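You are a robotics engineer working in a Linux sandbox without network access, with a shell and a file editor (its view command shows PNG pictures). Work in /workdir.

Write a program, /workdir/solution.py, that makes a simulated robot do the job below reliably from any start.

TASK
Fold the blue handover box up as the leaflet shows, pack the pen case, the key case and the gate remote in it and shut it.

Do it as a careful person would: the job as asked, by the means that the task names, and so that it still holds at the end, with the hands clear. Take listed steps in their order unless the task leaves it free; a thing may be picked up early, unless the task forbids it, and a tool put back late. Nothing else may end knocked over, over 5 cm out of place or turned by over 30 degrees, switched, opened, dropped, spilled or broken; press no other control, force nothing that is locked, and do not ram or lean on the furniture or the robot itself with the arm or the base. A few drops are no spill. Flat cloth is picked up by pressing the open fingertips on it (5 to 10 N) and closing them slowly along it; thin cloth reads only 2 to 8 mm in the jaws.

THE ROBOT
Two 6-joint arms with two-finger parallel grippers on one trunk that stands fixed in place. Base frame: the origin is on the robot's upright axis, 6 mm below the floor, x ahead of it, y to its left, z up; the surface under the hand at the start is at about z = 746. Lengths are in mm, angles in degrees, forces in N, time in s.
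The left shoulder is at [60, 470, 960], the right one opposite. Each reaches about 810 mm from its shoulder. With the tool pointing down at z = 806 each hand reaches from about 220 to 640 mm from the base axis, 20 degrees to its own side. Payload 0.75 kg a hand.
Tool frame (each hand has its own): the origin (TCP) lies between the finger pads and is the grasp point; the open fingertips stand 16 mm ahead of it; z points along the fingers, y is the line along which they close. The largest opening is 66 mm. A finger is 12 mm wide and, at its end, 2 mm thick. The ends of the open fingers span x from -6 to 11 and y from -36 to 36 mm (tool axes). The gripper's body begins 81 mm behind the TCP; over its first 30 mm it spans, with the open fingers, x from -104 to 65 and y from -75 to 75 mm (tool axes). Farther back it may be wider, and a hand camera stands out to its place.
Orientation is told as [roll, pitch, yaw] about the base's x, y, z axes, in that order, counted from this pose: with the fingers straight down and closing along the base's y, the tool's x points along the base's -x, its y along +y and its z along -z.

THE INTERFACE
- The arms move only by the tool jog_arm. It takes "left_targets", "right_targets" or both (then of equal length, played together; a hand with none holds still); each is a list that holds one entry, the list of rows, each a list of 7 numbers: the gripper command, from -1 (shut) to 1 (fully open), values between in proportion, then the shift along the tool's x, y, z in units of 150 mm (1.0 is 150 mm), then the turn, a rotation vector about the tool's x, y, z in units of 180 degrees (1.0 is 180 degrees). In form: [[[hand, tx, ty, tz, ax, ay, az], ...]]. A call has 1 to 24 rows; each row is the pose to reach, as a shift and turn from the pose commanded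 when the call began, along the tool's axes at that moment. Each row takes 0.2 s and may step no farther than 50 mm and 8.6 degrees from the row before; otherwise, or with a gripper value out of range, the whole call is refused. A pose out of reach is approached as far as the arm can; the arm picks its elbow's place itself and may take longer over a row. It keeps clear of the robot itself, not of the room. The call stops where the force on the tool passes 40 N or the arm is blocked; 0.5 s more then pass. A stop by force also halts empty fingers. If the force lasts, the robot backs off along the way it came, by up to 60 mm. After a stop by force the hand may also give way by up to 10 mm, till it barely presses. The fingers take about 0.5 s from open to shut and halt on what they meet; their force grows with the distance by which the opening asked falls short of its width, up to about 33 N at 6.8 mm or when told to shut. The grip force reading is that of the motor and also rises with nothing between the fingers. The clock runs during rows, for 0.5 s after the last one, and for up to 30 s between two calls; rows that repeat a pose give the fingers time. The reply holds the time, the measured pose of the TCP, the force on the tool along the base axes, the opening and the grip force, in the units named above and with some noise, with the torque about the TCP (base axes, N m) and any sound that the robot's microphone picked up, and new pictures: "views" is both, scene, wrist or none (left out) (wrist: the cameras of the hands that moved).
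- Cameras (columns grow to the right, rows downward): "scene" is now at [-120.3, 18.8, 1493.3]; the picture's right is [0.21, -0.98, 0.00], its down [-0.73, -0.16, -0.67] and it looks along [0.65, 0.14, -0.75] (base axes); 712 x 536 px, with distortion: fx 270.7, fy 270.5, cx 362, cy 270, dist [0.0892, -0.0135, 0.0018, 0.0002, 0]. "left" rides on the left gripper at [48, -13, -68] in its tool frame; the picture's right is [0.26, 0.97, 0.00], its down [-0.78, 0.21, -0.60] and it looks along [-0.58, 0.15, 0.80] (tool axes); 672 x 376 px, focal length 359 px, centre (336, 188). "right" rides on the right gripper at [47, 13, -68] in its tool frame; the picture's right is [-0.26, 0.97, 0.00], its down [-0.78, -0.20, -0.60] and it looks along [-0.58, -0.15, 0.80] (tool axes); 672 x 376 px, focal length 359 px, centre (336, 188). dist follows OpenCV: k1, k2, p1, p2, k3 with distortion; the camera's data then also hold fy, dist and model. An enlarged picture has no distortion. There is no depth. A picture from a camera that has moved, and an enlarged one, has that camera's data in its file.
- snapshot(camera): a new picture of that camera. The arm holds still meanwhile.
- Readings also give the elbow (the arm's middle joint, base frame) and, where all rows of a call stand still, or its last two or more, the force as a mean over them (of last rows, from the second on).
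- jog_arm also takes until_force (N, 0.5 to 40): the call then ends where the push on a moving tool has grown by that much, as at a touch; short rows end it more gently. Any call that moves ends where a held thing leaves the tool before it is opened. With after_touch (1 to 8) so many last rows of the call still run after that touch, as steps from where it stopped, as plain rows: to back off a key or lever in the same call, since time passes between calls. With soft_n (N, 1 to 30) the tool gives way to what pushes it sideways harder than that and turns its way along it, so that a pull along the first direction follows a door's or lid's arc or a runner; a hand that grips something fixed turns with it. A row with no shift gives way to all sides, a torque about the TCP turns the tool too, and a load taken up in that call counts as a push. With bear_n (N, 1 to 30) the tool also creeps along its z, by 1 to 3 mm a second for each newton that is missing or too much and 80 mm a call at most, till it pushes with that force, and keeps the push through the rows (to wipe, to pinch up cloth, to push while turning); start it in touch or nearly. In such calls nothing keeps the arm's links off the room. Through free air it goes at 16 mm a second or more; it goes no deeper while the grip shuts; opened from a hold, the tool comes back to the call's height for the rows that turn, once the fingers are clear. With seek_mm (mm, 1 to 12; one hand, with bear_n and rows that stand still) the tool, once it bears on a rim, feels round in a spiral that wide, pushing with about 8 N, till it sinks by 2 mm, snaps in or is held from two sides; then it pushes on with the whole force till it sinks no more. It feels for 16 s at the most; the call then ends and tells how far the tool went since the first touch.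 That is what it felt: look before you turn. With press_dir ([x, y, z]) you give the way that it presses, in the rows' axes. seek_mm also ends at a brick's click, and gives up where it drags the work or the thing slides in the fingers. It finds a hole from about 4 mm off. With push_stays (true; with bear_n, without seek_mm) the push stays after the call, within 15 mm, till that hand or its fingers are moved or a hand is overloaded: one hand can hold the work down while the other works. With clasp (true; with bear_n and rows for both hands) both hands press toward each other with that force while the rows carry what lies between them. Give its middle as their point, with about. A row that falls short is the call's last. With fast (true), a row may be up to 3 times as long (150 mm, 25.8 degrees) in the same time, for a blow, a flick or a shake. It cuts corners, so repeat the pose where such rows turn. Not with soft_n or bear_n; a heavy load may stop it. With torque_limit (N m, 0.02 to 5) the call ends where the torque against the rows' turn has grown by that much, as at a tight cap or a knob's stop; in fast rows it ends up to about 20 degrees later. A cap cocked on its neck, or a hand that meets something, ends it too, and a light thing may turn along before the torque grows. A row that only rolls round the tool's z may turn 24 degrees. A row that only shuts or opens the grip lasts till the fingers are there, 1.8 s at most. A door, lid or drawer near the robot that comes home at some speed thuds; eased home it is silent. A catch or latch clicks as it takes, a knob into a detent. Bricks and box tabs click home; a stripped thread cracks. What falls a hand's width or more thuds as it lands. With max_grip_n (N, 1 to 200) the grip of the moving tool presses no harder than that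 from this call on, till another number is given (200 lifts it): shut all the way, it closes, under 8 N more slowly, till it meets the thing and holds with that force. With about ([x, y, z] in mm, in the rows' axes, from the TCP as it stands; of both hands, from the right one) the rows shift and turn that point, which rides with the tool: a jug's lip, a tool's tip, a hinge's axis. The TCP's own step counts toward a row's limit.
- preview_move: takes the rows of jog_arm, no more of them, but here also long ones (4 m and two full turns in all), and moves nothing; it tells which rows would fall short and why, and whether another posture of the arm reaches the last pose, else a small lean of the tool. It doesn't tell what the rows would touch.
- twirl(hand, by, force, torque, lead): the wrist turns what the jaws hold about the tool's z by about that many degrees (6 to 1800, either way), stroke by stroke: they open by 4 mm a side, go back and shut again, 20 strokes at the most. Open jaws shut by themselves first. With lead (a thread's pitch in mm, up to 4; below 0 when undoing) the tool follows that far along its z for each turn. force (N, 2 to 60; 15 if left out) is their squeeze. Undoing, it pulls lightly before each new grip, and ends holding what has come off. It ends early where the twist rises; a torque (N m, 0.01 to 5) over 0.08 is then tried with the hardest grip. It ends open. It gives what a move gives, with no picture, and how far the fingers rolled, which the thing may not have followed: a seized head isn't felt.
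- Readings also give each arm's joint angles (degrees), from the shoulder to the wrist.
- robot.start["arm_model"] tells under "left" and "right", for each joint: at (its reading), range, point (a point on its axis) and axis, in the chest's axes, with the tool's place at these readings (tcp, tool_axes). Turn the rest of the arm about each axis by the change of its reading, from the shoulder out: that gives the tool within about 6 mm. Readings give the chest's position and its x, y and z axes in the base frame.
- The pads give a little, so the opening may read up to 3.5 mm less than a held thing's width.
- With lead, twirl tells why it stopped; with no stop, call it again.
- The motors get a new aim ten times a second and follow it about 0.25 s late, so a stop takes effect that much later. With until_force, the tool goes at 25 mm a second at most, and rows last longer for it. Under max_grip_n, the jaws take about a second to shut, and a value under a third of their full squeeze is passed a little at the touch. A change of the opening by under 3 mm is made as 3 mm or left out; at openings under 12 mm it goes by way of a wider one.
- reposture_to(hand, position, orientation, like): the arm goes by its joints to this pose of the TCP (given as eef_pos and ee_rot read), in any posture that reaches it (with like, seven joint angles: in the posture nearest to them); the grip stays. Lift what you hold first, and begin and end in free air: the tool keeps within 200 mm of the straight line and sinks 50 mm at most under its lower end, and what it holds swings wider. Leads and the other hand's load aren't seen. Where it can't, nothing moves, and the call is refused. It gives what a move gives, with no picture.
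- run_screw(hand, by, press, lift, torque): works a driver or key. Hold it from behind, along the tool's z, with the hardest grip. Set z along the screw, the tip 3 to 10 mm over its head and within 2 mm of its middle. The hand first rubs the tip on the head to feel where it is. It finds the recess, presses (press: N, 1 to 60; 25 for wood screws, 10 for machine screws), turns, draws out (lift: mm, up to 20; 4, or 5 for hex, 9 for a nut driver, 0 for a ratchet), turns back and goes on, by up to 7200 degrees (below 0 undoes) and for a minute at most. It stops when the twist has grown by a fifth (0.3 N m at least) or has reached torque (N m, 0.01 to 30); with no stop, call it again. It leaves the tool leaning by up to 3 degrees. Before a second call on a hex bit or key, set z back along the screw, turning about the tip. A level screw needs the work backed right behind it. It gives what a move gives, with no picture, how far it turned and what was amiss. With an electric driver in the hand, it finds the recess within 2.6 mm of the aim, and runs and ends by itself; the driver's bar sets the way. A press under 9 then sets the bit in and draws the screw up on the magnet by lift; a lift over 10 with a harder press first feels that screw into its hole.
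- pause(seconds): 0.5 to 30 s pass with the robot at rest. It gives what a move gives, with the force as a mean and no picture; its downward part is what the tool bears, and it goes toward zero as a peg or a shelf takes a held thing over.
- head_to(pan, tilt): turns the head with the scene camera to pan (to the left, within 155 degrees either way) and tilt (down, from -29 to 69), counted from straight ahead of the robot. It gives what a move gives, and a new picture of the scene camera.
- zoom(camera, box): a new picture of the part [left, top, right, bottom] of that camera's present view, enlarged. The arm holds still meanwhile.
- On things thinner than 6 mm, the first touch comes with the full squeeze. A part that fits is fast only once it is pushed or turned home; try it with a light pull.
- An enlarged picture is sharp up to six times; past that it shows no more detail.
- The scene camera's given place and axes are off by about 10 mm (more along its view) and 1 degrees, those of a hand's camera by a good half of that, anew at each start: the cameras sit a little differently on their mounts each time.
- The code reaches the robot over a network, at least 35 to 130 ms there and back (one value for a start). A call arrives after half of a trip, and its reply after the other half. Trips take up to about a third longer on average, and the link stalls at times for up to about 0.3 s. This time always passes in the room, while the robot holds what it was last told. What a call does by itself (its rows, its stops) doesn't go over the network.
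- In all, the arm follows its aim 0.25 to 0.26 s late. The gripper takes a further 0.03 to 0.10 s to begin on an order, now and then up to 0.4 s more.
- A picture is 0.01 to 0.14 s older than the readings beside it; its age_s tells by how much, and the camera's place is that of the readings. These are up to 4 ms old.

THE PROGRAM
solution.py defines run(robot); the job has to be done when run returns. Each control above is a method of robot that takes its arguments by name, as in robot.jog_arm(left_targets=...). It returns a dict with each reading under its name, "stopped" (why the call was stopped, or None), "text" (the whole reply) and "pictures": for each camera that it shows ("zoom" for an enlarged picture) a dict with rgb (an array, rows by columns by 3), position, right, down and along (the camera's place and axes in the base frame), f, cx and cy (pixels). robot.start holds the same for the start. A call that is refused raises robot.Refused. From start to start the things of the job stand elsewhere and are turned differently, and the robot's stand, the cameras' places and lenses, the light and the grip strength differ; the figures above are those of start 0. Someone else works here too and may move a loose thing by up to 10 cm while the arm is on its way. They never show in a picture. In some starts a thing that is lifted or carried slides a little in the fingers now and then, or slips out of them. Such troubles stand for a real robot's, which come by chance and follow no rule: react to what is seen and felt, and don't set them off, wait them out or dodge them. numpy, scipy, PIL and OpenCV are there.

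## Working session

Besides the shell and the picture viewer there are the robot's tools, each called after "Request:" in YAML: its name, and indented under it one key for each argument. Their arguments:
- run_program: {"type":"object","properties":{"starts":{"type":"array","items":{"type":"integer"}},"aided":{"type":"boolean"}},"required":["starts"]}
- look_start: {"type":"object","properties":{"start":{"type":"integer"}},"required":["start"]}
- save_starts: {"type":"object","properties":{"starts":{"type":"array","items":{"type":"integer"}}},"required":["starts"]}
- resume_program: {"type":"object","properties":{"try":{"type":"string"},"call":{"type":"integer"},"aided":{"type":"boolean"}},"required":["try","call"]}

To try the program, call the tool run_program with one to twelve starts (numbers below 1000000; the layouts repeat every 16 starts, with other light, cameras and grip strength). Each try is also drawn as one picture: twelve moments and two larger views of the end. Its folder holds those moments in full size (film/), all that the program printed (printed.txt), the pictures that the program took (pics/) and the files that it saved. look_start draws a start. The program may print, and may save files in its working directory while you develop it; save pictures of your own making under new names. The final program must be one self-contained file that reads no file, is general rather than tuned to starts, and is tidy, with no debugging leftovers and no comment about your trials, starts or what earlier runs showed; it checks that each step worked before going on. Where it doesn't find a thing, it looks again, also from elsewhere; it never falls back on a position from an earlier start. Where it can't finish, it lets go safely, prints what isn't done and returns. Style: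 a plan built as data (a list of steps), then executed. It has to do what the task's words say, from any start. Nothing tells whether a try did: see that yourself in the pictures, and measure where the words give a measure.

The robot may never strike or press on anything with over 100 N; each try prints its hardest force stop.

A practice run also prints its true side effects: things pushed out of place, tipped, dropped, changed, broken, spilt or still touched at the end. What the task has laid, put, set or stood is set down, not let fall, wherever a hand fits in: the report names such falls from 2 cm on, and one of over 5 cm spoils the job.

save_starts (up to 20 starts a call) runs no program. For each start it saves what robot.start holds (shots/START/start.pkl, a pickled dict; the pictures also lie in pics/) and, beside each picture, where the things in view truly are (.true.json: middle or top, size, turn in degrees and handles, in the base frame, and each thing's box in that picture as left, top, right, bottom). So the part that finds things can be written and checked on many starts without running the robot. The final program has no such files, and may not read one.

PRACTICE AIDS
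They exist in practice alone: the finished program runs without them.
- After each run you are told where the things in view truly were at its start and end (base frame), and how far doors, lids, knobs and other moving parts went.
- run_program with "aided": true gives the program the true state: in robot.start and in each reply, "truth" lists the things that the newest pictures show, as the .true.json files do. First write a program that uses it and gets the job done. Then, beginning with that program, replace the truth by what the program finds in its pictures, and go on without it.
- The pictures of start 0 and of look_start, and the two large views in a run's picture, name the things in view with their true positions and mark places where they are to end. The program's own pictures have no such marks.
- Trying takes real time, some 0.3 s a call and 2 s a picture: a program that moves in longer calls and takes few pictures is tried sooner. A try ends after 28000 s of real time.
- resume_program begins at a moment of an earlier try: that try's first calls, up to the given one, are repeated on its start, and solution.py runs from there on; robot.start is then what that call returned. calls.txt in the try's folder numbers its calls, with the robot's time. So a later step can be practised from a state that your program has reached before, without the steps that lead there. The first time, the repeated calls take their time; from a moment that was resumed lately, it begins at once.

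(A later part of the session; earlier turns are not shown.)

```bash
cd /workdir && wc -l src/*.py
```

```text
  132 src/a_geom.py
  334 src/b_arm.py
  151 src/c_box.py
  271 src/d_vision.py
  215 src/e_cell.py
  256 src/f_stroke.py
  342 src/g_fold.py
  210 src/h_pack.py
   72 src/i_run.py
 1983 total
```

```bash
cd /workdir && cat src/g_fold.py
```

```text
# ---------------------------------------------------------------- folding

PRESS = 29.0


def set_down(arm, stance, x, height, roll, opening):
    """Lower the inner fingertip onto the card and press it. Returns the stance at the height felt."""
    arm.follow(stance.path((x, height, roll, opening), (x, 8, roll, opening), spacing=6) + stance.path(
        *[(x, z, roll, opening) for z in (8, 4, 2, 0)], (x, 0, roll, opening, 18)))
    note(CELL[0], f'pressed {stance.roll(arm):.1f}', arm, stance.inner)  #DEV
    if stance.tip(arm)[2] > 9:
        raise Trouble("a finger came down on raised card")
    return stance.moved(shift(Z * np.clip(stance.tip(arm)[2], -4, 4)))


def pinch_up(arm, stance, x, dip, wide, span, roll, turn, wait):
    """Press the floor with one finger, pinch the side's edge with the other and roll it up."""
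    lean = dip
    for _ in range(2 if dip else 1):
        arm.follow(stance.path(*[(x, 0, lean, wide, PRESS)] * 3))
        lean += np.clip(dip - stance.roll(arm), -1.2, 2)
        print('   dip', round(stance.roll(arm), 1), round(lean, 1), end='')  #DEV
    closing = stance.path((x, 0, lean, wide, PRESS), (x, 0, lean, span + x, PRESS))
    for goal in closing:
        goal.opening = span - 3.5
    arm.follow(closing, max_grip_n=15)
    note(CELL[0], f'pinched {stance.roll(arm):.1f}', arm, stance.inner)  #DEV
    rolling = stance.path((x, 0, lean, arm.opening, PRESS, 3.5), (x, 0, roll, arm.opening, PRESS - roll / 6, 3))
    for goal in rolling:
        goal.opening = arm.grip
    arm.follow(rolling, turn=turn)
    arm.hold(wait)
    note(CELL[0], f'held {stance.roll(arm):.1f}', arm, stance.inner)  #DEV
    arm.ease(0.7, 0.45)
    arm.follow(stance.path((x, 0, roll, arm.opening, 8), (x, 0, roll - 9, wide, 2), (x, 3, 0, wide), (x, 8, 0, wide)))


def crease_over(arm, stance, x, wide):
    """Press the floor with one finger, shut the jaws on the raised side and bend it past upright."""
    arm.follow(stance.path((x, 0, 0, wide, 15), (x, 0, 0, 0, 15)), max_grip_n=200)
    note(CELL[0], 'shut', arm, stance.inner)  #DEV
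    if arm.opening < 5:
        arm.follow(stance.path((x, 0, 0, 0, 15), (x, 0, 48, 0, 10)), turn=2.5)
        arm.hold(4)
        note(CELL[0], f'over {stance.roll(arm):.1f}', arm, stance.inner)  #DEV
        arm.follow(stance.path((x, 0, 48, 0, 10), (x, 0, 0, x, 3)))
    arm.follow(stance.path((x, 0, 0, x, 3), (x, 0, -3, x + 18), (x + 4, 12, -3, x + 26)))
    arm.move(shift(Z * 55) @ arm.target, pace=12)


def raise_side(cell, s):
    """Work a side up in stages, since the card takes a set only by and by."""
    name, arm = ("side", s), cell.left
    for count in range(12):
        rest = max(0.0, cell.angle(name, -3, 99))
        if rest > 64:
            return
        span = SIDE_H * (cos(rest) - 0.09 * sin(rest))
        x, dip, wide = 5, -125 / span * (rest < 6), min(OPEN, span + (13 if rest < 32 else 19))
        stroke = Stroke(cell, arm, [cell.box.crease(name)], [(x, 8, dip, wide)] + [(x, 0, roll, 40) for roll in (16, 32, 48)], radii=(390, 490))
        place_for(cell, side_grip(cell), stroke)
        stance = set_down(arm, stroke.begin(), *stroke.keys[0])
        if rest >= 32:
            crease_over(arm, stance, x, wide)
        else:
            pinch_up(arm, stance, x, dip, wide, span, *((47, 3, 6) if rest > 7 else (25, 1.5, 5) if count % 2 else (16, 1, 8)))
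    raise Trouble("the side does not stay up")


def overbend_side(cell, s):
    """Grip a raised side and bend it far over the floor, so that it will rest nearly upright."""
    name, arm = ("side", s), cell.left
    rest = cell.angle(name, 45, 99)
    keys = [astride(rest, 70, 36), astride(rest, 34, 36)]
    keys += [(*astride(angle, 34, 0), 0.18 * (angle - rest)) for angle in np.linspace(rest, 145, 7)]
    stroke = Stroke(cell, arm, [cell.box.crease(name)], keys)
    place_for(cell, side_grip(cell), stroke)
    stance = stroke.begin()
    arm.follow(stance.path(*keys[:2], spacing=6))
    arm.settle(1)
    clamp(arm)
    arm.follow(stance.path(*keys[2:]))
    arm.hold(10)
    note(cell, f'overbent {stance.roll(arm):.1f}', arm, stance.inner)  #DEV
    arm.follow(stance.path(*keys[:3:-1], astride(88, 34, 0), spacing=6))
    arm.jaws(30, 3)
    arm.withdraw(45)
    if cell.angle(name, 45, 99) < 79:
        raise Trouble("the side leans out")


def ear_stroke(cell, name, most):
    """Stroke with one finger standing on the floor, while the other one closes and turns toward it and takes the ear along."""
    box, arm = Box(np.eye(4), cell.box.folds), cell.left
    rest, card, others = box.folds[name], box.raised_points(), box.raised_points(carried_by(name))
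    hinge = vec(name[1] * SIDE_X, PANELS[name][1][1], CARD / 2)
    along, inward = -Y * np.sign(hinge[1]), -X * name[1]
    sense = np.cross(inward, along)[2]

    def frame(end, radius):
        return pose(spin(Z * heading(inward)), hinge + radius * (inward * sin(end) - along * cos(end)))

    def merit(plan):
        start, end, radius = plan
        stances = [Pivot(frame(end, radius), inner=inner) for inner in (1, -1)]
        room = min(7, *[arm.clearance(card, stance.pose(0, 0, sense * start, OPEN), OPEN) for stance in stances])
        room += min(0, arm.clearance(others, stances[0].pose(0, 0, sense * end, 3), 3)) / 8
        return min(end, rest + 95) + 12 * room + 0.3 * radius

    plans = itertools.product(rest + np.arange(0, 30, 7), range(most, 69, -10), (40, 45, 50))
    start, end, radius = max(((start, end, radius) for start, end, radius in plans
                              if 17 < radius * cos(end - rest) + OPEN * sin(start - rest) < 44), key=merit)
    print('  ear plan', round(start), end, radius, round(arm.clearance(card, Pivot(frame(end, radius)).pose(0, 0, sense * start, OPEN), OPEN), 1))  #DEV
    keys = [(0, 62, sense * start, OPEN), *np.linspace((0, 0, sense * start, OPEN, 18), (0, 0, sense * end, 3, 18), 5)]
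    return Stroke(cell, arm, [frame(end, radius)], keys, radii=(330, 520), kind=Pivot)


def sweep_ear(stroke):
    arm, keys = stroke.arm, stroke.keys
    stance = set_down(arm, stroke.begin(), *keys[0])
    arm.follow(stance.path(*keys[1:], spacing=4), max_grip_n=200)
    arm.hold(8)
    note(CELL[0], 'swept', arm, stance.inner)  #DEV
    arm.follow(stance.path(*[(*key[:4], 8) for key in keys[:1:-1]], spacing=5), turn=6)
    arm.move(shift(Z * 65) @ arm.target, pace=12)


def turn_ear_in(cell, name, least, most):
    for count in range(6):
        cell.look({("side", name[1]): (60, 99), name: (-9, 120)})
        if cell.box.folds[name] > least - max(0, count - 2):
            return
        stroke = ear_stroke(cell, name, most)
        place_for(cell, side_grip(cell), stroke)
        sweep_ear(stroke)
    raise Trouble("the ear does not stay in")


def straighten_side(cell, s):
    cell.look({("side", s): (60, 99)})
    place_for(cell, side_grip(cell), side_grip(cell, s))
    Hold(side_grip(cell, s)).release()
    cell.look({("side", s): (60, 99)})


def beneath(angle, reach):
    """Key with the lower finger of the open, leaning hand under a panel that stands at this angle."""
    return -reach * cos(angle) + OPEN * cos(45), max(6, reach * sin(angle)) + OPEN * sin(45), -45, OPEN


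def sweep_up(cell, arm, name, along, length, end, grip, lift):
    """One hand lifts the box, so that the other gets a finger under this panel and can swing it up."""
    reach = length - 22
    keys = [beneath(0, length + 13), beneath(0, reach + 4), beneath(1000 / reach, reach)]
    keys += [beneath(angle, reach) for angle in range(20, end + 1, 10)]
    stroke = Stroke(cell, arm, [cell.box.crease(name, along)], keys, (0, 10, -10, 20, -20))
    hold = hold_for(cell, grip, stroke)
    stance = stroke.begin()
    hold.lift(*lift)
    arm.follow(stance.path(*keys[:3]))
    hold.press(-8 * Z)
    note(cell, 'under', arm, -stance.inner)  #DEV
    arm.follow(stance.path(*keys[2:], spacing=length / 38))
    arm.hold(8)
    note(cell, 'up', arm, -stance.inner)  #DEV
    arm.follow(stance.path(*keys[:4:-1], beneath(35, length + 22), spacing=length / 25))
    hold.press(0 * Z)


def raise_front(cell):
    for _ in range(4):
        if cell.angle("front", -3, 75) > 22:
            return
        sweep_up(cell, cell.right, "front", -55, 110, 70, side_grip(cell), (30, 0))
    raise Trouble("the front wall does not stay up")


def tucking(angle, roll, press):
    """Key with one finger outside the front wall and the other on the inner wall, which is bent down by this angle."""
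    x, z = vec(3, 53) + 39 * vec(cos(angle), -sin(angle)) + CARD / 2 * vec(sin(angle), cos(angle))
    return x, z, roll, (x + 3) / cos(roll), press, 0


# The jaws bend the two creases of the wall's top, each in turn, against the floor.
BENDING = [[(-62, 50, -45, 35), (-52, 33, -45, 18), (-55, 26, -38, 0)], [(-58, 9, -22, 0)],
           [(-48, 26, -30, 20), (-42, 22, -35, 14)], [(-44, 18, -35, 0)], [(-47, 6, -18, 0), (-47, 1, -5, 0), (-47, 1, 3, 0)]]
UNBENDING = [(-45, 3, -15, 8), (-42, 20, -20, 22), (-50, 80, -25, 36), (-95, 85, -35, 10)]
# One finger pushes the front wall upright, while the other takes the inner wall over and down.
ROLLING = [(-90, 46, -35, 10, 0, 0), (-66, 46, -35, 20, 0, 0), (-50, 56, -35, 40, 1, 2.5), (-32, 62, -38, 55, 2, 3),
           (-6, 63, -42, 62, 3, 3.5), (5, 64, -43, 42, 2, 4), (20, 70, -43, 46, 1, 4), (29, 70, -42, 50, 1, 4),
           (35, 69, -42, 54, 2, 4), (39, 52, -28, 50, 10, 1), tucking(20, -20, 10), tucking(35, -15, 9),
           tucking(55, -8, 7), tucking(75, -3, 5), tucking(88, 0, 4)]
FRONT_CREASES = {"front": (0, 99), "top": (30, 60), "inner": (-60, 135)}


def bend_top(cell, stroke):
    arm, stance, last = stroke.arm, stroke.begin(), stroke.keys[0]
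    for keys in BENDING:
        arm.follow(stance.path(last, *keys, spacing=2.5), max_grip_n=200)
        last = keys[-1]
        note(cell, 'bent', arm, stance.inner)  #DEV
    arm.hold(9)
    note(cell, 'bent', arm, stance.inner)  #DEV
    arm.follow(stance.path(last, *UNBENDING, spacing=4))


def roll_over(arm, stance):
    """Follow the keys one by one, and correct the push by how far the fingertip lags or runs ahead."""
    extra = np.zeros(6)
    for last, key in zip(ROLLING, ROLLING[1:]):
        arm.follow(stance.path(last + extra, key + extra, spacing=2.5), max_grip_n=200)
        note(CELL[0], f'rolled {key[0] - 79:.0f},{key[1] + 1.5:.0f} x{extra[5]:.1f}', arm, stance.inner)  #DEV
        extra[5] += np.clip(0.8 * (key[0] - stance.tip(arm)[0]) / arm.compliance(stance.frame[:3, 0]), -1.5, 1.5)


def seat_tabs(arm, stance):
    """Squeeze the doubled wall and work it down till its tabs click into the slots, then press its top level."""
    for _ in range(4):
        clamp(arm, 26)
        arm.hold(3)
        T, tip = arm.tool, arm.tip()
        for press in (8, 14, 20):
            arm.follow([Goal(about(tip, T[:3, 1], rock) @ T, 0, -Z * press) for rock in (0, 8, -8, 8, -8, 0)])
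            note(CELL[0], f'rocked {press}', arm)  #DEV
        arm.unload()
        arm.jaws(22, 3)
        if arm.clicks:
            break
        arm.move(stance.pose(14.5, 18, 0, 22))
        arm.settle(2)
    arm.move(stance.pose(14.5, 64, 0, 22))
    arm.move(stance.pose(7, 62, 0, 0), 0)
    arm.settle(1)
    arm.follow(stance.path((7, 62, 0, 0), (7, 54, 0, 0), (7, 53.5, 0, 0, 24), spacing=2))
    arm.hold(4)
    note(CELL[0], 'top', arm)  #DEV
    arm.unload()
    arm.move(stance.pose(7, 70, 0, 0))


def lock_front(cell):
    """The left hand holds the floor down, while the right rolls the inner wall over the front ears."""
    cell.look(FRONT_CREASES)
    arm, box, anchor = cell.right, cell.box, floor_press(cell, -30)
    entry = (*astride(box.folds["front"], 118, 45)[:2], -45, 45)
    bending = Stroke(cell, arm, [box.crease("front", along) for along in (-10, -45)], sum(BENDING, [entry]), (-25, -15, -33, -40))
    rolling = Stroke(cell, arm, [box.crease("front", along) for along in (-20, -33)], ROLLING, (-25, -15, -35, -42), (1,), (1, 1.35, 0.65))
    place_for(cell, side_grip(cell), anchor, bending, rolling)
    Hold(anchor).press(-26 * Z - 5 * cell.box.T[:3, 1])
    cell.look()
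    if box.folds["front"] > 82:
        stance = rolling.stances[rolling.easiest()].moved(cell.box.T)
        approach(cell, arm, stance.pose(24, 66, 0, 36), 36)
        arm.move(stance.pose(24, 16, 0, 36))
    else:
        if box.folds["top"] + box.folds["inner"] < 35:
            bend_top(cell, bending)
            cell.look(FRONT_CREASES)
        save(cell, 'bent')  #DEV
        stance = rolling.begin()
        roll_over(arm, stance)
    seat_tabs(arm, stance)
    cell.park(arm)
    cell.hold.release()
    cell.look(FRONT_CREASES)
    if not arm.clicks or cell.box.folds["front"] < 82:
        raise Trouble("the front wall has not locked")
    cell.box = cell.box.folded(dict.fromkeys([*FRONT_CREASES, *itertools.product(("side", "front ear"), (-1, 1))], 90))


def raise_back(cell):
    for _ in range(4):
        cell.look({"back": (-3, 75), "lid": (-6, 60)})
        if cell.box.folds["back"] > 30:
            return
        sweep_up(cell, cell.left, "back", 0, 242, 90, front_grip(cell), (20, 2))
    raise Trouble("the back wall does not stay up")


def turning_stroke(cell, name, along, reach, end, pitches, back):
    rest = cell.box.folds[name]
    keys = [astride(rest, reach, 36)] + [astride(angle, reach, 0) for angle in np.linspace(rest, end, 10)]
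    return Stroke(cell, cell.left, [cell.box.crease(name, along)], keys, pitches, back=back)


def turn_panel(stroke, reach, sprung):
    """Grip a panel, bend it about its crease, and let go of it at the angle to which it will spring back."""
    arm, stance = stroke.arm, stroke.begin()
    clamp(arm)
    arm.follow(stance.path(*stroke.keys[1:], spacing=5.1), turn=5.5)
    arm.hold(8)
    note(CELL[0], 'turned', arm)  #DEV
    arm.follow(stance.path(*[astride(angle, reach, 0) for angle in np.linspace(stroke.keys[-1][2] + 90, sprung, 13)], spacing=6), turn=6)
    arm.jaws(26, 3)
    arm.withdraw(-1.6 * stroke.back[2, 3])


def fold_wing(cell, s):
    """Bend a wing in by its end, then squeeze it toward the lid till it rests square to it."""
    name, arm, gap = ("wing", s), cell.left, 22
    for _ in range(6):
        cell.look({"back": (21, 66), name: (-6, 111)})
        if cell.box.folds[name] > 86:
            return
        if cell.box.folds[name] < 62:
            stroke = turning_stroke(cell, name, 240, 25, 135, (s * 70, s * 60, s * 78), 60)
            hold_for(cell, front_grip(cell), stroke)
            turn_panel(stroke, 25, 75)
        else:
            keys = [(x, z, -90, opening) for x, z, opening in (
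                (-33, 32, 38), (20, 33, 38), (41, gap - 3, gap), (41, 39, 44), (41, 53, 58), (25, 53, 58))]
            stroke = Stroke(cell, arm, [cell.box.crease(name, 240)], keys, (s * 75, s * 67), back=60)
            hold_for(cell, front_grip(cell), stroke)
            stance = stroke.begin()
            arm.follow(stance.path(*keys[:3], spacing=4))
            arm.hold(8)
            note(cell, 'squeezed', arm)  #DEV
            arm.follow(stance.path(*keys[2:], spacing=6))
            arm.withdraw(95)
            gap -= 3
    raise Trouble("the wing does not stay in")


FLAP_REST = 63.0


def fold_flap(cell):
    """Bend the flap so far that it goes into the box, yet springs against the front wall and holds the lid shut."""
    end = 108.0
    for count in range(5):
        cell.look({"back": (21, 66), "flap": (-6, 105)})
        rest = cell.box.folds["flap"]
        if rest > FLAP_REST - 7:
            return
        end += min(15, FLAP_REST - rest) * (count > 0 and rest > 30)
        stroke = turning_stroke(cell, "flap", 0, 18, end, (0, 12, -12, 24, -24), 40)
        place_for(cell, front_grip(cell), stroke)
        cell.park(cell.right)
        turn_panel(stroke, 18, FLAP_REST)
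    raise Trouble("the flap does not stay in")
```

```bash
cd /workdir && cat src/b_arm.py
```

```text
# ---------------------------------------------------------------- arms

class Trouble(Exception):
    """A step did not work."""


OPEN = 66.0
TIP = vec(4.7, 0.0, 16.0)
JOINT_LOW = vec(-170, -100, 24, -170, 12, -170)
JOINT_HIGH = vec(170, 67, 170, 170, 122, 170)
# A joint rests short of its command by these weights of [weight, way, way * |load|], in degrees.
LAG_GUESS = np.array([[0, 0.15, 0], [-0.155, 0.25, 0.08], [-0.13, 0.15, 0.13],
                      [-0.3, 0.15, 0], [-0.3, 0.25, 0], [0, 0.2, 0]])
LAG_DOUBT = np.array([[0.01, 0.03, 0.01], [0.04, 0.1, 0.03], [0.05, 0.1, 0.04],
                      [0.2, 0.04, 0.05], [0.2, 0.04, 0.05], [0.01, 0.04, 0.01]])
# Degrees by which each joint gives under one newton metre.
GIVE = vec(0.95, 0.216, 0.22, 3.0, 0.7, 3.0)
# The robot stops at a force reading of 40 N, which includes the joints' friction.
FORCE_CEILING = 32.0


def fingertip(finger, opening):
    """End of one finger's pad (finger is +1 or -1, or 0 for the middle) in the tool frame."""
    return TIP + Y * finger * opening / 2


def tool_at(point, R, finger=0, opening=0.0):
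    """Tool pose with orientation R that puts a fingertip at point."""
    return pose(R, point - R @ fingertip(finger, opening))


# A finger, with y counted from its pad; then the rail, the body and the cameras of a hand.
FINGER = sections((16, (-0.25, 9.73), (0.03, 1.72)), (-16, (-11.58, 16.12), (3.07, 15.6)),
                  (-46, (-23, 23), (6, 23)), (-72, (-23, 23), (8.5, 26)))
BODY = [sections((-72, (-22, 22), (-75, 75)), (-100, (-22, 22), (-75, 75))),
        sections((-90, (-40, 40), (-40, 40)), (-230, (-40, 40), (-40, 40))),
        sections((-100, (-106, -30), (-23, 23)), (-145, (-106, -30), (-23, 23))),
        sections((-64, (40, 69), (-26, 0)), (-92, (40, 69), (-26, 0)))]
FINGER_PLANES, BODY_PLANES = planes_of(FINGER), [planes_of(part) for part in BODY]


class Goal:
    """A tool pose and opening, and the force that one of the fingertips is to exert there."""

    def __init__(self, T, opening, force=(0, 0, 0), finger=0):
        self.T, self.opening = T, opening
        self.wrench = np.concatenate([force, np.cross(T[:3, :3] @ fingertip(finger, opening), force)])


class Arm:
    """One arm: its kinematics, the errors of its readings, and the lag of its soft joints."""

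    def __init__(self, robot, side):
        self.robot, self.side, self.partner = robot, side, None
        model = robot.start["arm_model"][side]
        points = np.array(model["point"]) + robot.start["chest position"]
        self.shoulder = points[1]
        upper = points[3] - points[1]
        self.upper = norm(upper)
        self.crook = heading(vec(upper[2], upper @ unit(np.cross(model["axis"][1], Z)))) - model["at"][1]
        self.fore = norm(points[5] - points[3])
        self.hand = norm(np.subtract(model["tcp"], model["point"][5]))
        self.offsets, self.base = np.zeros(6), np.zeros(3)
        self.reply = robot.start
        self.command = pose(squared(np.transpose(model["tool_axes"])), np.add(model["tcp"], robot.start["chest position"]))
        self.mount = inverse(self.command) @ camera_pose(robot.start["pictures"][side])
        self.signs = np.sign((self.links(self.angles(self.command))[1] * np.delete(model["axis"], 2, axis=0)).sum(1))
        self.aim = self.joints()
        self.way, self.lead, self.trim, self.wrench = np.zeros((4, 6))
        self.grip, self.astray, self.clicks = OPEN, True, 0
        self.lag = LAG_GUESS.copy()
        self.lag_cov = np.array([np.diag(d ** 2) for d in LAG_DOUBT])

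    def links(self, q):
        """Points and axes of the joints, and the tool pose, as the motors reckon them."""
        turn = spin(Z * q[0])
        elbow = self.shoulder + turn @ spin(Y * (q[1] + self.crook)) @ Z * self.upper
        fore = turn @ spin(Y * (q[1] + q[2])) @ spin(Z * q[3])
        wrist = elbow + fore[:, 2] * self.fore
        R = fore @ spin(Y * q[4]) @ spin(Z * q[5])
        points = np.array([self.shoulder, self.shoulder, elbow, wrist, wrist, wrist])
        axes = np.array([Z, turn[:, 1], turn[:, 1], fore[:, 2], fore[:, 1], R[:, 2]])
        return points, axes, pose(R, wrist + R[:, 2] * self.hand)

    def angles(self, T):
        """Inverse of links, for a pose or a stack of poses."""
        reach = T[..., :3, 3] - T[..., :3, 2] * self.hand - self.shoulder
        waist, out, up = np.arctan2(reach[..., 1], reach[..., 0]), np.hypot(reach[..., 0], reach[..., 1]), reach[..., 2]
        bend = np.arccos(np.clip((out ** 2 + up ** 2 - self.upper ** 2 - self.fore ** 2) / (2 * self.upper * self.fore), -1, 1))
        lean = np.arctan2(out, up) - np.arctan2(self.fore * np.sin(bend), self.upper + self.fore * np.cos(bend))
        xy = (T[..., 0, :3] + 1j * T[..., 1, :3]) * np.exp(-1j * waist)[..., None]
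        zx = (T[..., 2, :3] + 1j * xy.real) * np.exp(-1j * (lean + bend))[..., None]
        x, y, z = zx.imag, xy.imag, zx.real
        wrist = np.arctan2(y[..., 2], x[..., 2]), np.arccos(np.clip(z[..., 2], -1, 1)), np.arctan2(z[..., 1], -z[..., 0])
        return np.degrees(np.stack([waist, lean, bend, *wrist], axis=-1)) + self.crook * vec(0, -1, 1, 0, 0, 0)

    def load(self, q):
        """Rough torque of the arm's own weight on each joint, in N m."""
        points, axes, T = self.links(q)
        weights = [(1, 7.8, 0.3 * points[1] + 0.7 * points[2]), (2, 7.2, 0.38 * points[2] + 0.62 * points[3]),
                   (5, 7.2, apply(T, (-8, 0, -108)))]
        torque = np.zeros(6)
        for last, newtons, centre in weights:
            torque[:last + 1] += (np.cross(centre - points, -Z * newtons) * axes).sum(1)[:last + 1] / 1000
        return torque

    def joints(self):
        """The joint readings, made finer by the reading of the tool's place."""
        q = self.signs * np.delete(self.reply[self.side + "_joint angles"], 2)
        points, axes, T = self.links(q)
        J = np.radians(np.cross(axes, T[:3, 3] - points))
        return q + J @ np.linalg.solve(J.T @ J + 6 * np.eye(3), self.reply[self.side + "_eef_pos"] - T[:3, 3])

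    def reposture(self, T):
        """Go to a pose by the joints; afterwards the commanded pose is known exactly."""
        turn = Rotation.from_matrix(T[:3, :3] @ TOOL_DOWN).as_euler("xyz", degrees=True)
        like = np.insert(self.signs * self.angles(T), 2, 0)
        self.hear(self.robot.reposture_to(hand=self.side, position=T[:3, 3].tolist(), orientation=turn.tolist(), like=like.tolist()))
        self.command, self.aim = T, self.joints()
        self.way, self.trim, self.wrench = np.zeros((3, 6))
        self.lead, self.astray = self.angles(T) - self.aim, False

    def true_pose(self, q):
        return shift(self.base) @ self.links(q + self.offsets)[2]

    def solve(self, T):
        return self.angles(shift(-self.base) @ T) - self.offsets

    def margin(self, T):
        """Degrees by which the joints stay inside their range at this pose, or at each of a stack of poses."""
        q = self.solve(T)
        return np.minimum(q - JOINT_LOW, JOINT_HIGH - q).min(-1)

    def clearance(self, points, T, opening=None):
        """How far the hand stays from these points at this pose; without an opening, the fingers do not count."""
        local = apply(inverse(T), points) * (1, np.sign(self.shoulder[1]), 1)
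        gaps = [outside(planes, local) for planes in BODY_PLANES]
        if opening is not None:
            gaps.append(outside(FINGER_PLANES, np.column_stack([local[:, 0], np.abs(local[:, 1]) - opening / 2, local[:, 2]])))
        return np.min(gaps, initial=99.0)

    def hand_parts(self, T, opening):
        """Corners of the convex parts of the hand at this pose, the two fingers first."""
        fingers = [(FINGER + Y * opening / 2) * (1, finger, 1) for finger in (1, -1)]
        return [apply(T, part * (1, np.sign(self.shoulder[1]), 1)) for part in fingers + BODY]

    def solids(self):
        """Corners of the convex parts of the hand and the arm as they stand."""
        joints = self.links(self.joints() + self.offsets)[0] + self.base
        return self.hand_parts(self.tool, self.opening) + [rounded(joints[1:3], 42), rounded(joints[2:4], 42)]

    @property
    def tool(self):
        return self.true_pose(self.joints())

    @property
    def target(self):
        return self.true_pose(self.aim)

    @property
    def opening(self):
        return self.reply[self.side + "_opening"]

    @property
    def force(self):
        return np.array(self.reply[self.side + "_contact_force"])

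    def tip(self, finger=0):
        return apply(self.tool, fingertip(finger, self.opening))

    def compliance(self, way):
        """Millimetres by which the tool gives in this direction under one newton."""
        points, axes, T = self.links(self.aim)
        return np.radians(GIVE) @ (np.cross(axes, T[:3, 3] - points) @ way) ** 2 / 1000

    def lag_terms(self, q, effort=0.0):
        weight = self.load(q)
        return np.stack([weight, self.way, self.way * np.abs(weight - effort)], axis=1)

    def learn_lag(self):
        """Refine the lag model from where a move through free air came to rest."""
        q = self.joints()
        terms, lags = self.lag_terms(q), self.angles(self.command) - q
        for j in np.flatnonzero(np.abs(self.way) > 0.99):
            gain = self.lag_cov[j] @ terms[j] / (terms[j] @ self.lag_cov[j] @ terms[j] + 0.12 ** 2)
            self.lag[j] += gain * np.clip(lags[j] - self.lag[j] @ terms[j], -0.6, 0.6)
            self.lag_cov[j] -= np.outer(gain, terms[j] @ self.lag_cov[j])

    def steps_along(self, goals, pace, turn):
        """Joint angles, opening and wrench, row by row, along straight lines through goals."""
        steps, T, grip, wrench = [], self.target, self.grip, self.wrench
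        for goal in goals:
            if self.margin(goal.T) < min(-5, self.margin(T) - 1):
                raise Trouble(f"the {self.side} arm cannot reach its next pose")
            move = pose_vector(inverse(T) @ goal.T)
            count = max(1, int(np.ceil(max(norm(move[:3]) / pace, norm(move[3:]) / turn))))
            for share in np.arange(1, count + 1) / count:
                steps.append((self.solve(blend(T, goal.T, share)), grip + (goal.opening - grip) * share,
                              wrench + (goal.wrench - wrench) * share))
            T, grip, wrench = goal.T, goal.opening, goal.wrench
        return steps

    def advance(self, step):
        """Move the commanded pose on by a row, ahead of the joints by their lag and give. Returns the lead still owed."""
        q, self.grip, self.wrench = step
        self.way, self.aim = np.clip(self.way + (q - self.aim) / 0.08, -1, 1), q
        points, axes, T = self.links(q)
        levers = np.hstack([np.cross(axes, T[:3, 3] - points), axes]) / 1000
        effort = levers @ self.wrench
        lags = self.lag * self.lag_terms(q, effort)
        friction = lags[:, 1:].sum(1)
        felt = np.linalg.lstsq(levers, friction / GIVE, rcond=0.01)[0][:3]
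        share = max([0.0] + [s for s in np.linspace(0, 1, 11) if norm(self.wrench[:3] + s * felt) < FORCE_CEILING])
        lead = lags[:, 0] + share * friction + GIVE * effort + self.trim
        self.lead = self.lead + (lead - self.lead) / max(1.0, np.abs(lead - self.lead).max() / 0.8)
        self.command = self.links(q + self.lead)[2]
        return np.abs(lead - self.lead).max()

    def recover(self):
        """After a stop, reckon the commanded pose from the force on the tool."""
        self.aim, self.astray = self.joints(), True
        self.way, self.trim, self.wrench = np.zeros((3, 6))
        points, axes, T = self.links(self.aim)
        effort = -np.cross(axes, T[:3, 3] - points) @ self.force / 1000 - axes @ self.reply[self.side + "_torque"]
        self.lead = (self.lag[:, 0] * self.load(self.aim) + GIVE * effort) * (1, 1, 1, 0, 0, 0)
        self.command = self.links(self.aim + self.lead)[2]

    def resume(self):
        """Take up again the push that a stop of the other arm has cancelled."""
        step = self.aim, self.grip, self.wrench
        self.recover()
        if step[2].any():
            self.play([step] * 2)

    def hear(self, reply):
        self.reply = self.partner.reply = reply
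        self.clicks += str(reply.get("heard")).count("click")

    def hold(self, seconds):
        self.hear(self.robot.pause(seconds=seconds))

    def play(self, steps, **options):
        """Run steps. A stop is trouble, unless something has merely left the jaws."""
        steps = list(steps)
        while steps:
            rows, sent, origin = [], [], inverse(self.command)
            length = 24 if len(steps) > 32 or len(steps) < 23 else len(steps) - 9
            while steps and len(rows) < length:
                sent.append(steps[0])
                if self.advance(steps[0]) < 0.01 or len(steps) > 1:
                    steps.pop(0)
                move = pose_vector(origin @ self.command)
                rows.append([float(np.clip(2 * self.grip / OPEN - 1, -1, 1)), *(move[:3] / 150).tolist(), *(move[3:] / 180).tolist()])
            self.hear(self.robot.jog_arm(**{self.side + "_targets": [rows]}, **options))
            servo_log(self, options)  #DEV
            if self.reply["stopped"] or re.search("commanded pose|out of reach", self.reply["text"]):
                slip = re.search(r"row (\d+).*left the tool", self.reply["text"])
                self.recover()
                if not slip:
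                    self.partner.recover()
                    raise Trouble(f"the {self.side} arm was stopped")
                self.partner.resume()
                steps = sent[min(int(slip[1]), len(sent)) - 1:] + steps

    def follow(self, goals, pace=8.0, turn=4.0, **options):
        self.play(self.steps_along(goals, pace, turn), **options)

    def move(self, T, opening=None, pace=8.0, turn=4.0, **options):
        self.follow([Goal(T, self.grip if opening is None else opening)], pace, turn, **options)

    def jaws(self, opening, rows=2, **options):
        self.play([(self.aim, opening, self.wrench)] * rows, **options)

    def raised(self, T, height):
        """The pose lifted till the whole hand is at this height or more, and eased where the arm cannot reach that."""
        q = self.solve(T)
        T = shift(Z * max(0.0, height - np.vstack(self.hand_parts(T, OPEN))[:, 2].min())) @ T
        while self.solve(T)[2] < JOINT_LOW[2]:
            T = shift(-3 * unit((T[:3, 3] - T[:3, 2] * self.hand - self.shoulder) * (1, 1, 0))) @ T
        return self.true_pose(np.clip(q + wrap(self.solve(T) - q), JOINT_LOW - 2, JOINT_HIGH + 2))

    def route(self, goal, height, count):
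        """Poses from above where the hand is to above goal, with the joints turning evenly."""
        ends = [self.solve(self.raised(T, height)) for T in (self.target, goal)]
        return [self.raised(self.true_pose(q), height) for q in np.linspace(*ends, count + 1)]

    def swing(self, goal, opening, height):
        """Go to goal through free air, with the whole hand at this height or more on the way."""
        if self.margin(goal) < -5:
            raise Trouble(f"the {self.side} arm cannot reach its next pose")
        self.trim, self.wrench = np.zeros((2, 6))
        if self.astray or np.abs(self.aim - self.joints()).max() > 40:
            self.move(self.raised(self.target, height + 10), pace=15)
            self.reposture(self.links(self.aim)[2])
        fine = self.route(goal, height, 20)
        moves = [pose_vector(inverse(a) @ b) for a, b in zip(fine, fine[1:])]
        count = 1 + int(20 * max(max(norm(m[:3]) / 36, norm(m[3:]) / 6.5) for m in moves))
        steps = self.steps_along([Goal(fine[0], self.grip)], 25, 6)
        steps += [(self.solve(T), grip, self.wrench)
                  for T, grip in zip(self.route(goal, height, count), np.linspace(self.grip, opening, count + 1))][1:]
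        count = 2 + int(norm(pose_vector(inverse(goal) @ fine[-1]) * (1, 1, 1, 5, 5, 5)) / 16)
        steps += [(self.solve(blend(fine[-1], goal, sin(90 * share))), opening, self.wrench) for share in np.arange(1, count + 1) / count]
        self.play(steps + steps[-1:])
        self.learn_lag()

    def ease(self, *shares):
        """Lessen the push without moving."""
        self.play([(self.aim, self.grip, self.wrench * share) for share in shares])

    def unload(self):
        """Take the push off the fingertips where they are, so that nothing jerks when they leave."""
        if self.wrench[2] < -18:
            self.ease(0.8, 0.65)
        here = self.tool
        self.follow([Goal(here, self.grip, Z * self.wrench[2] * share) for share in (0.8, 0.8, 0.3, 0.3, 0, 0)])

    def withdraw(self, distance, opening=None):
        """Draw the hand back along its fingers."""
        self.move(self.raised(self.target @ shift(-Z * distance), 0), opening, pace=12)

    def settle(self, within=1.5, tries=4):
        """Lean on the command till the tool is within so many millimetres of its target."""
        for _ in range(tries):
            miss = pose_vector(inverse(self.target) @ self.tool)
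            print('   settle', self.side, miss) if VERBOSE else 0  #DEV
            if norm(miss[:3]) < within and norm(miss[3:]) < within / 2:
                return
            short = self.aim - self.joints()
            against = short * self.way < -0.08
            self.way = np.where(against, np.sign(short) * 0.5, self.way)
            self.trim = self.trim + np.where(against, 0, np.clip(short, -2, 2))
            self.jaws(self.grip, rows=1)
```

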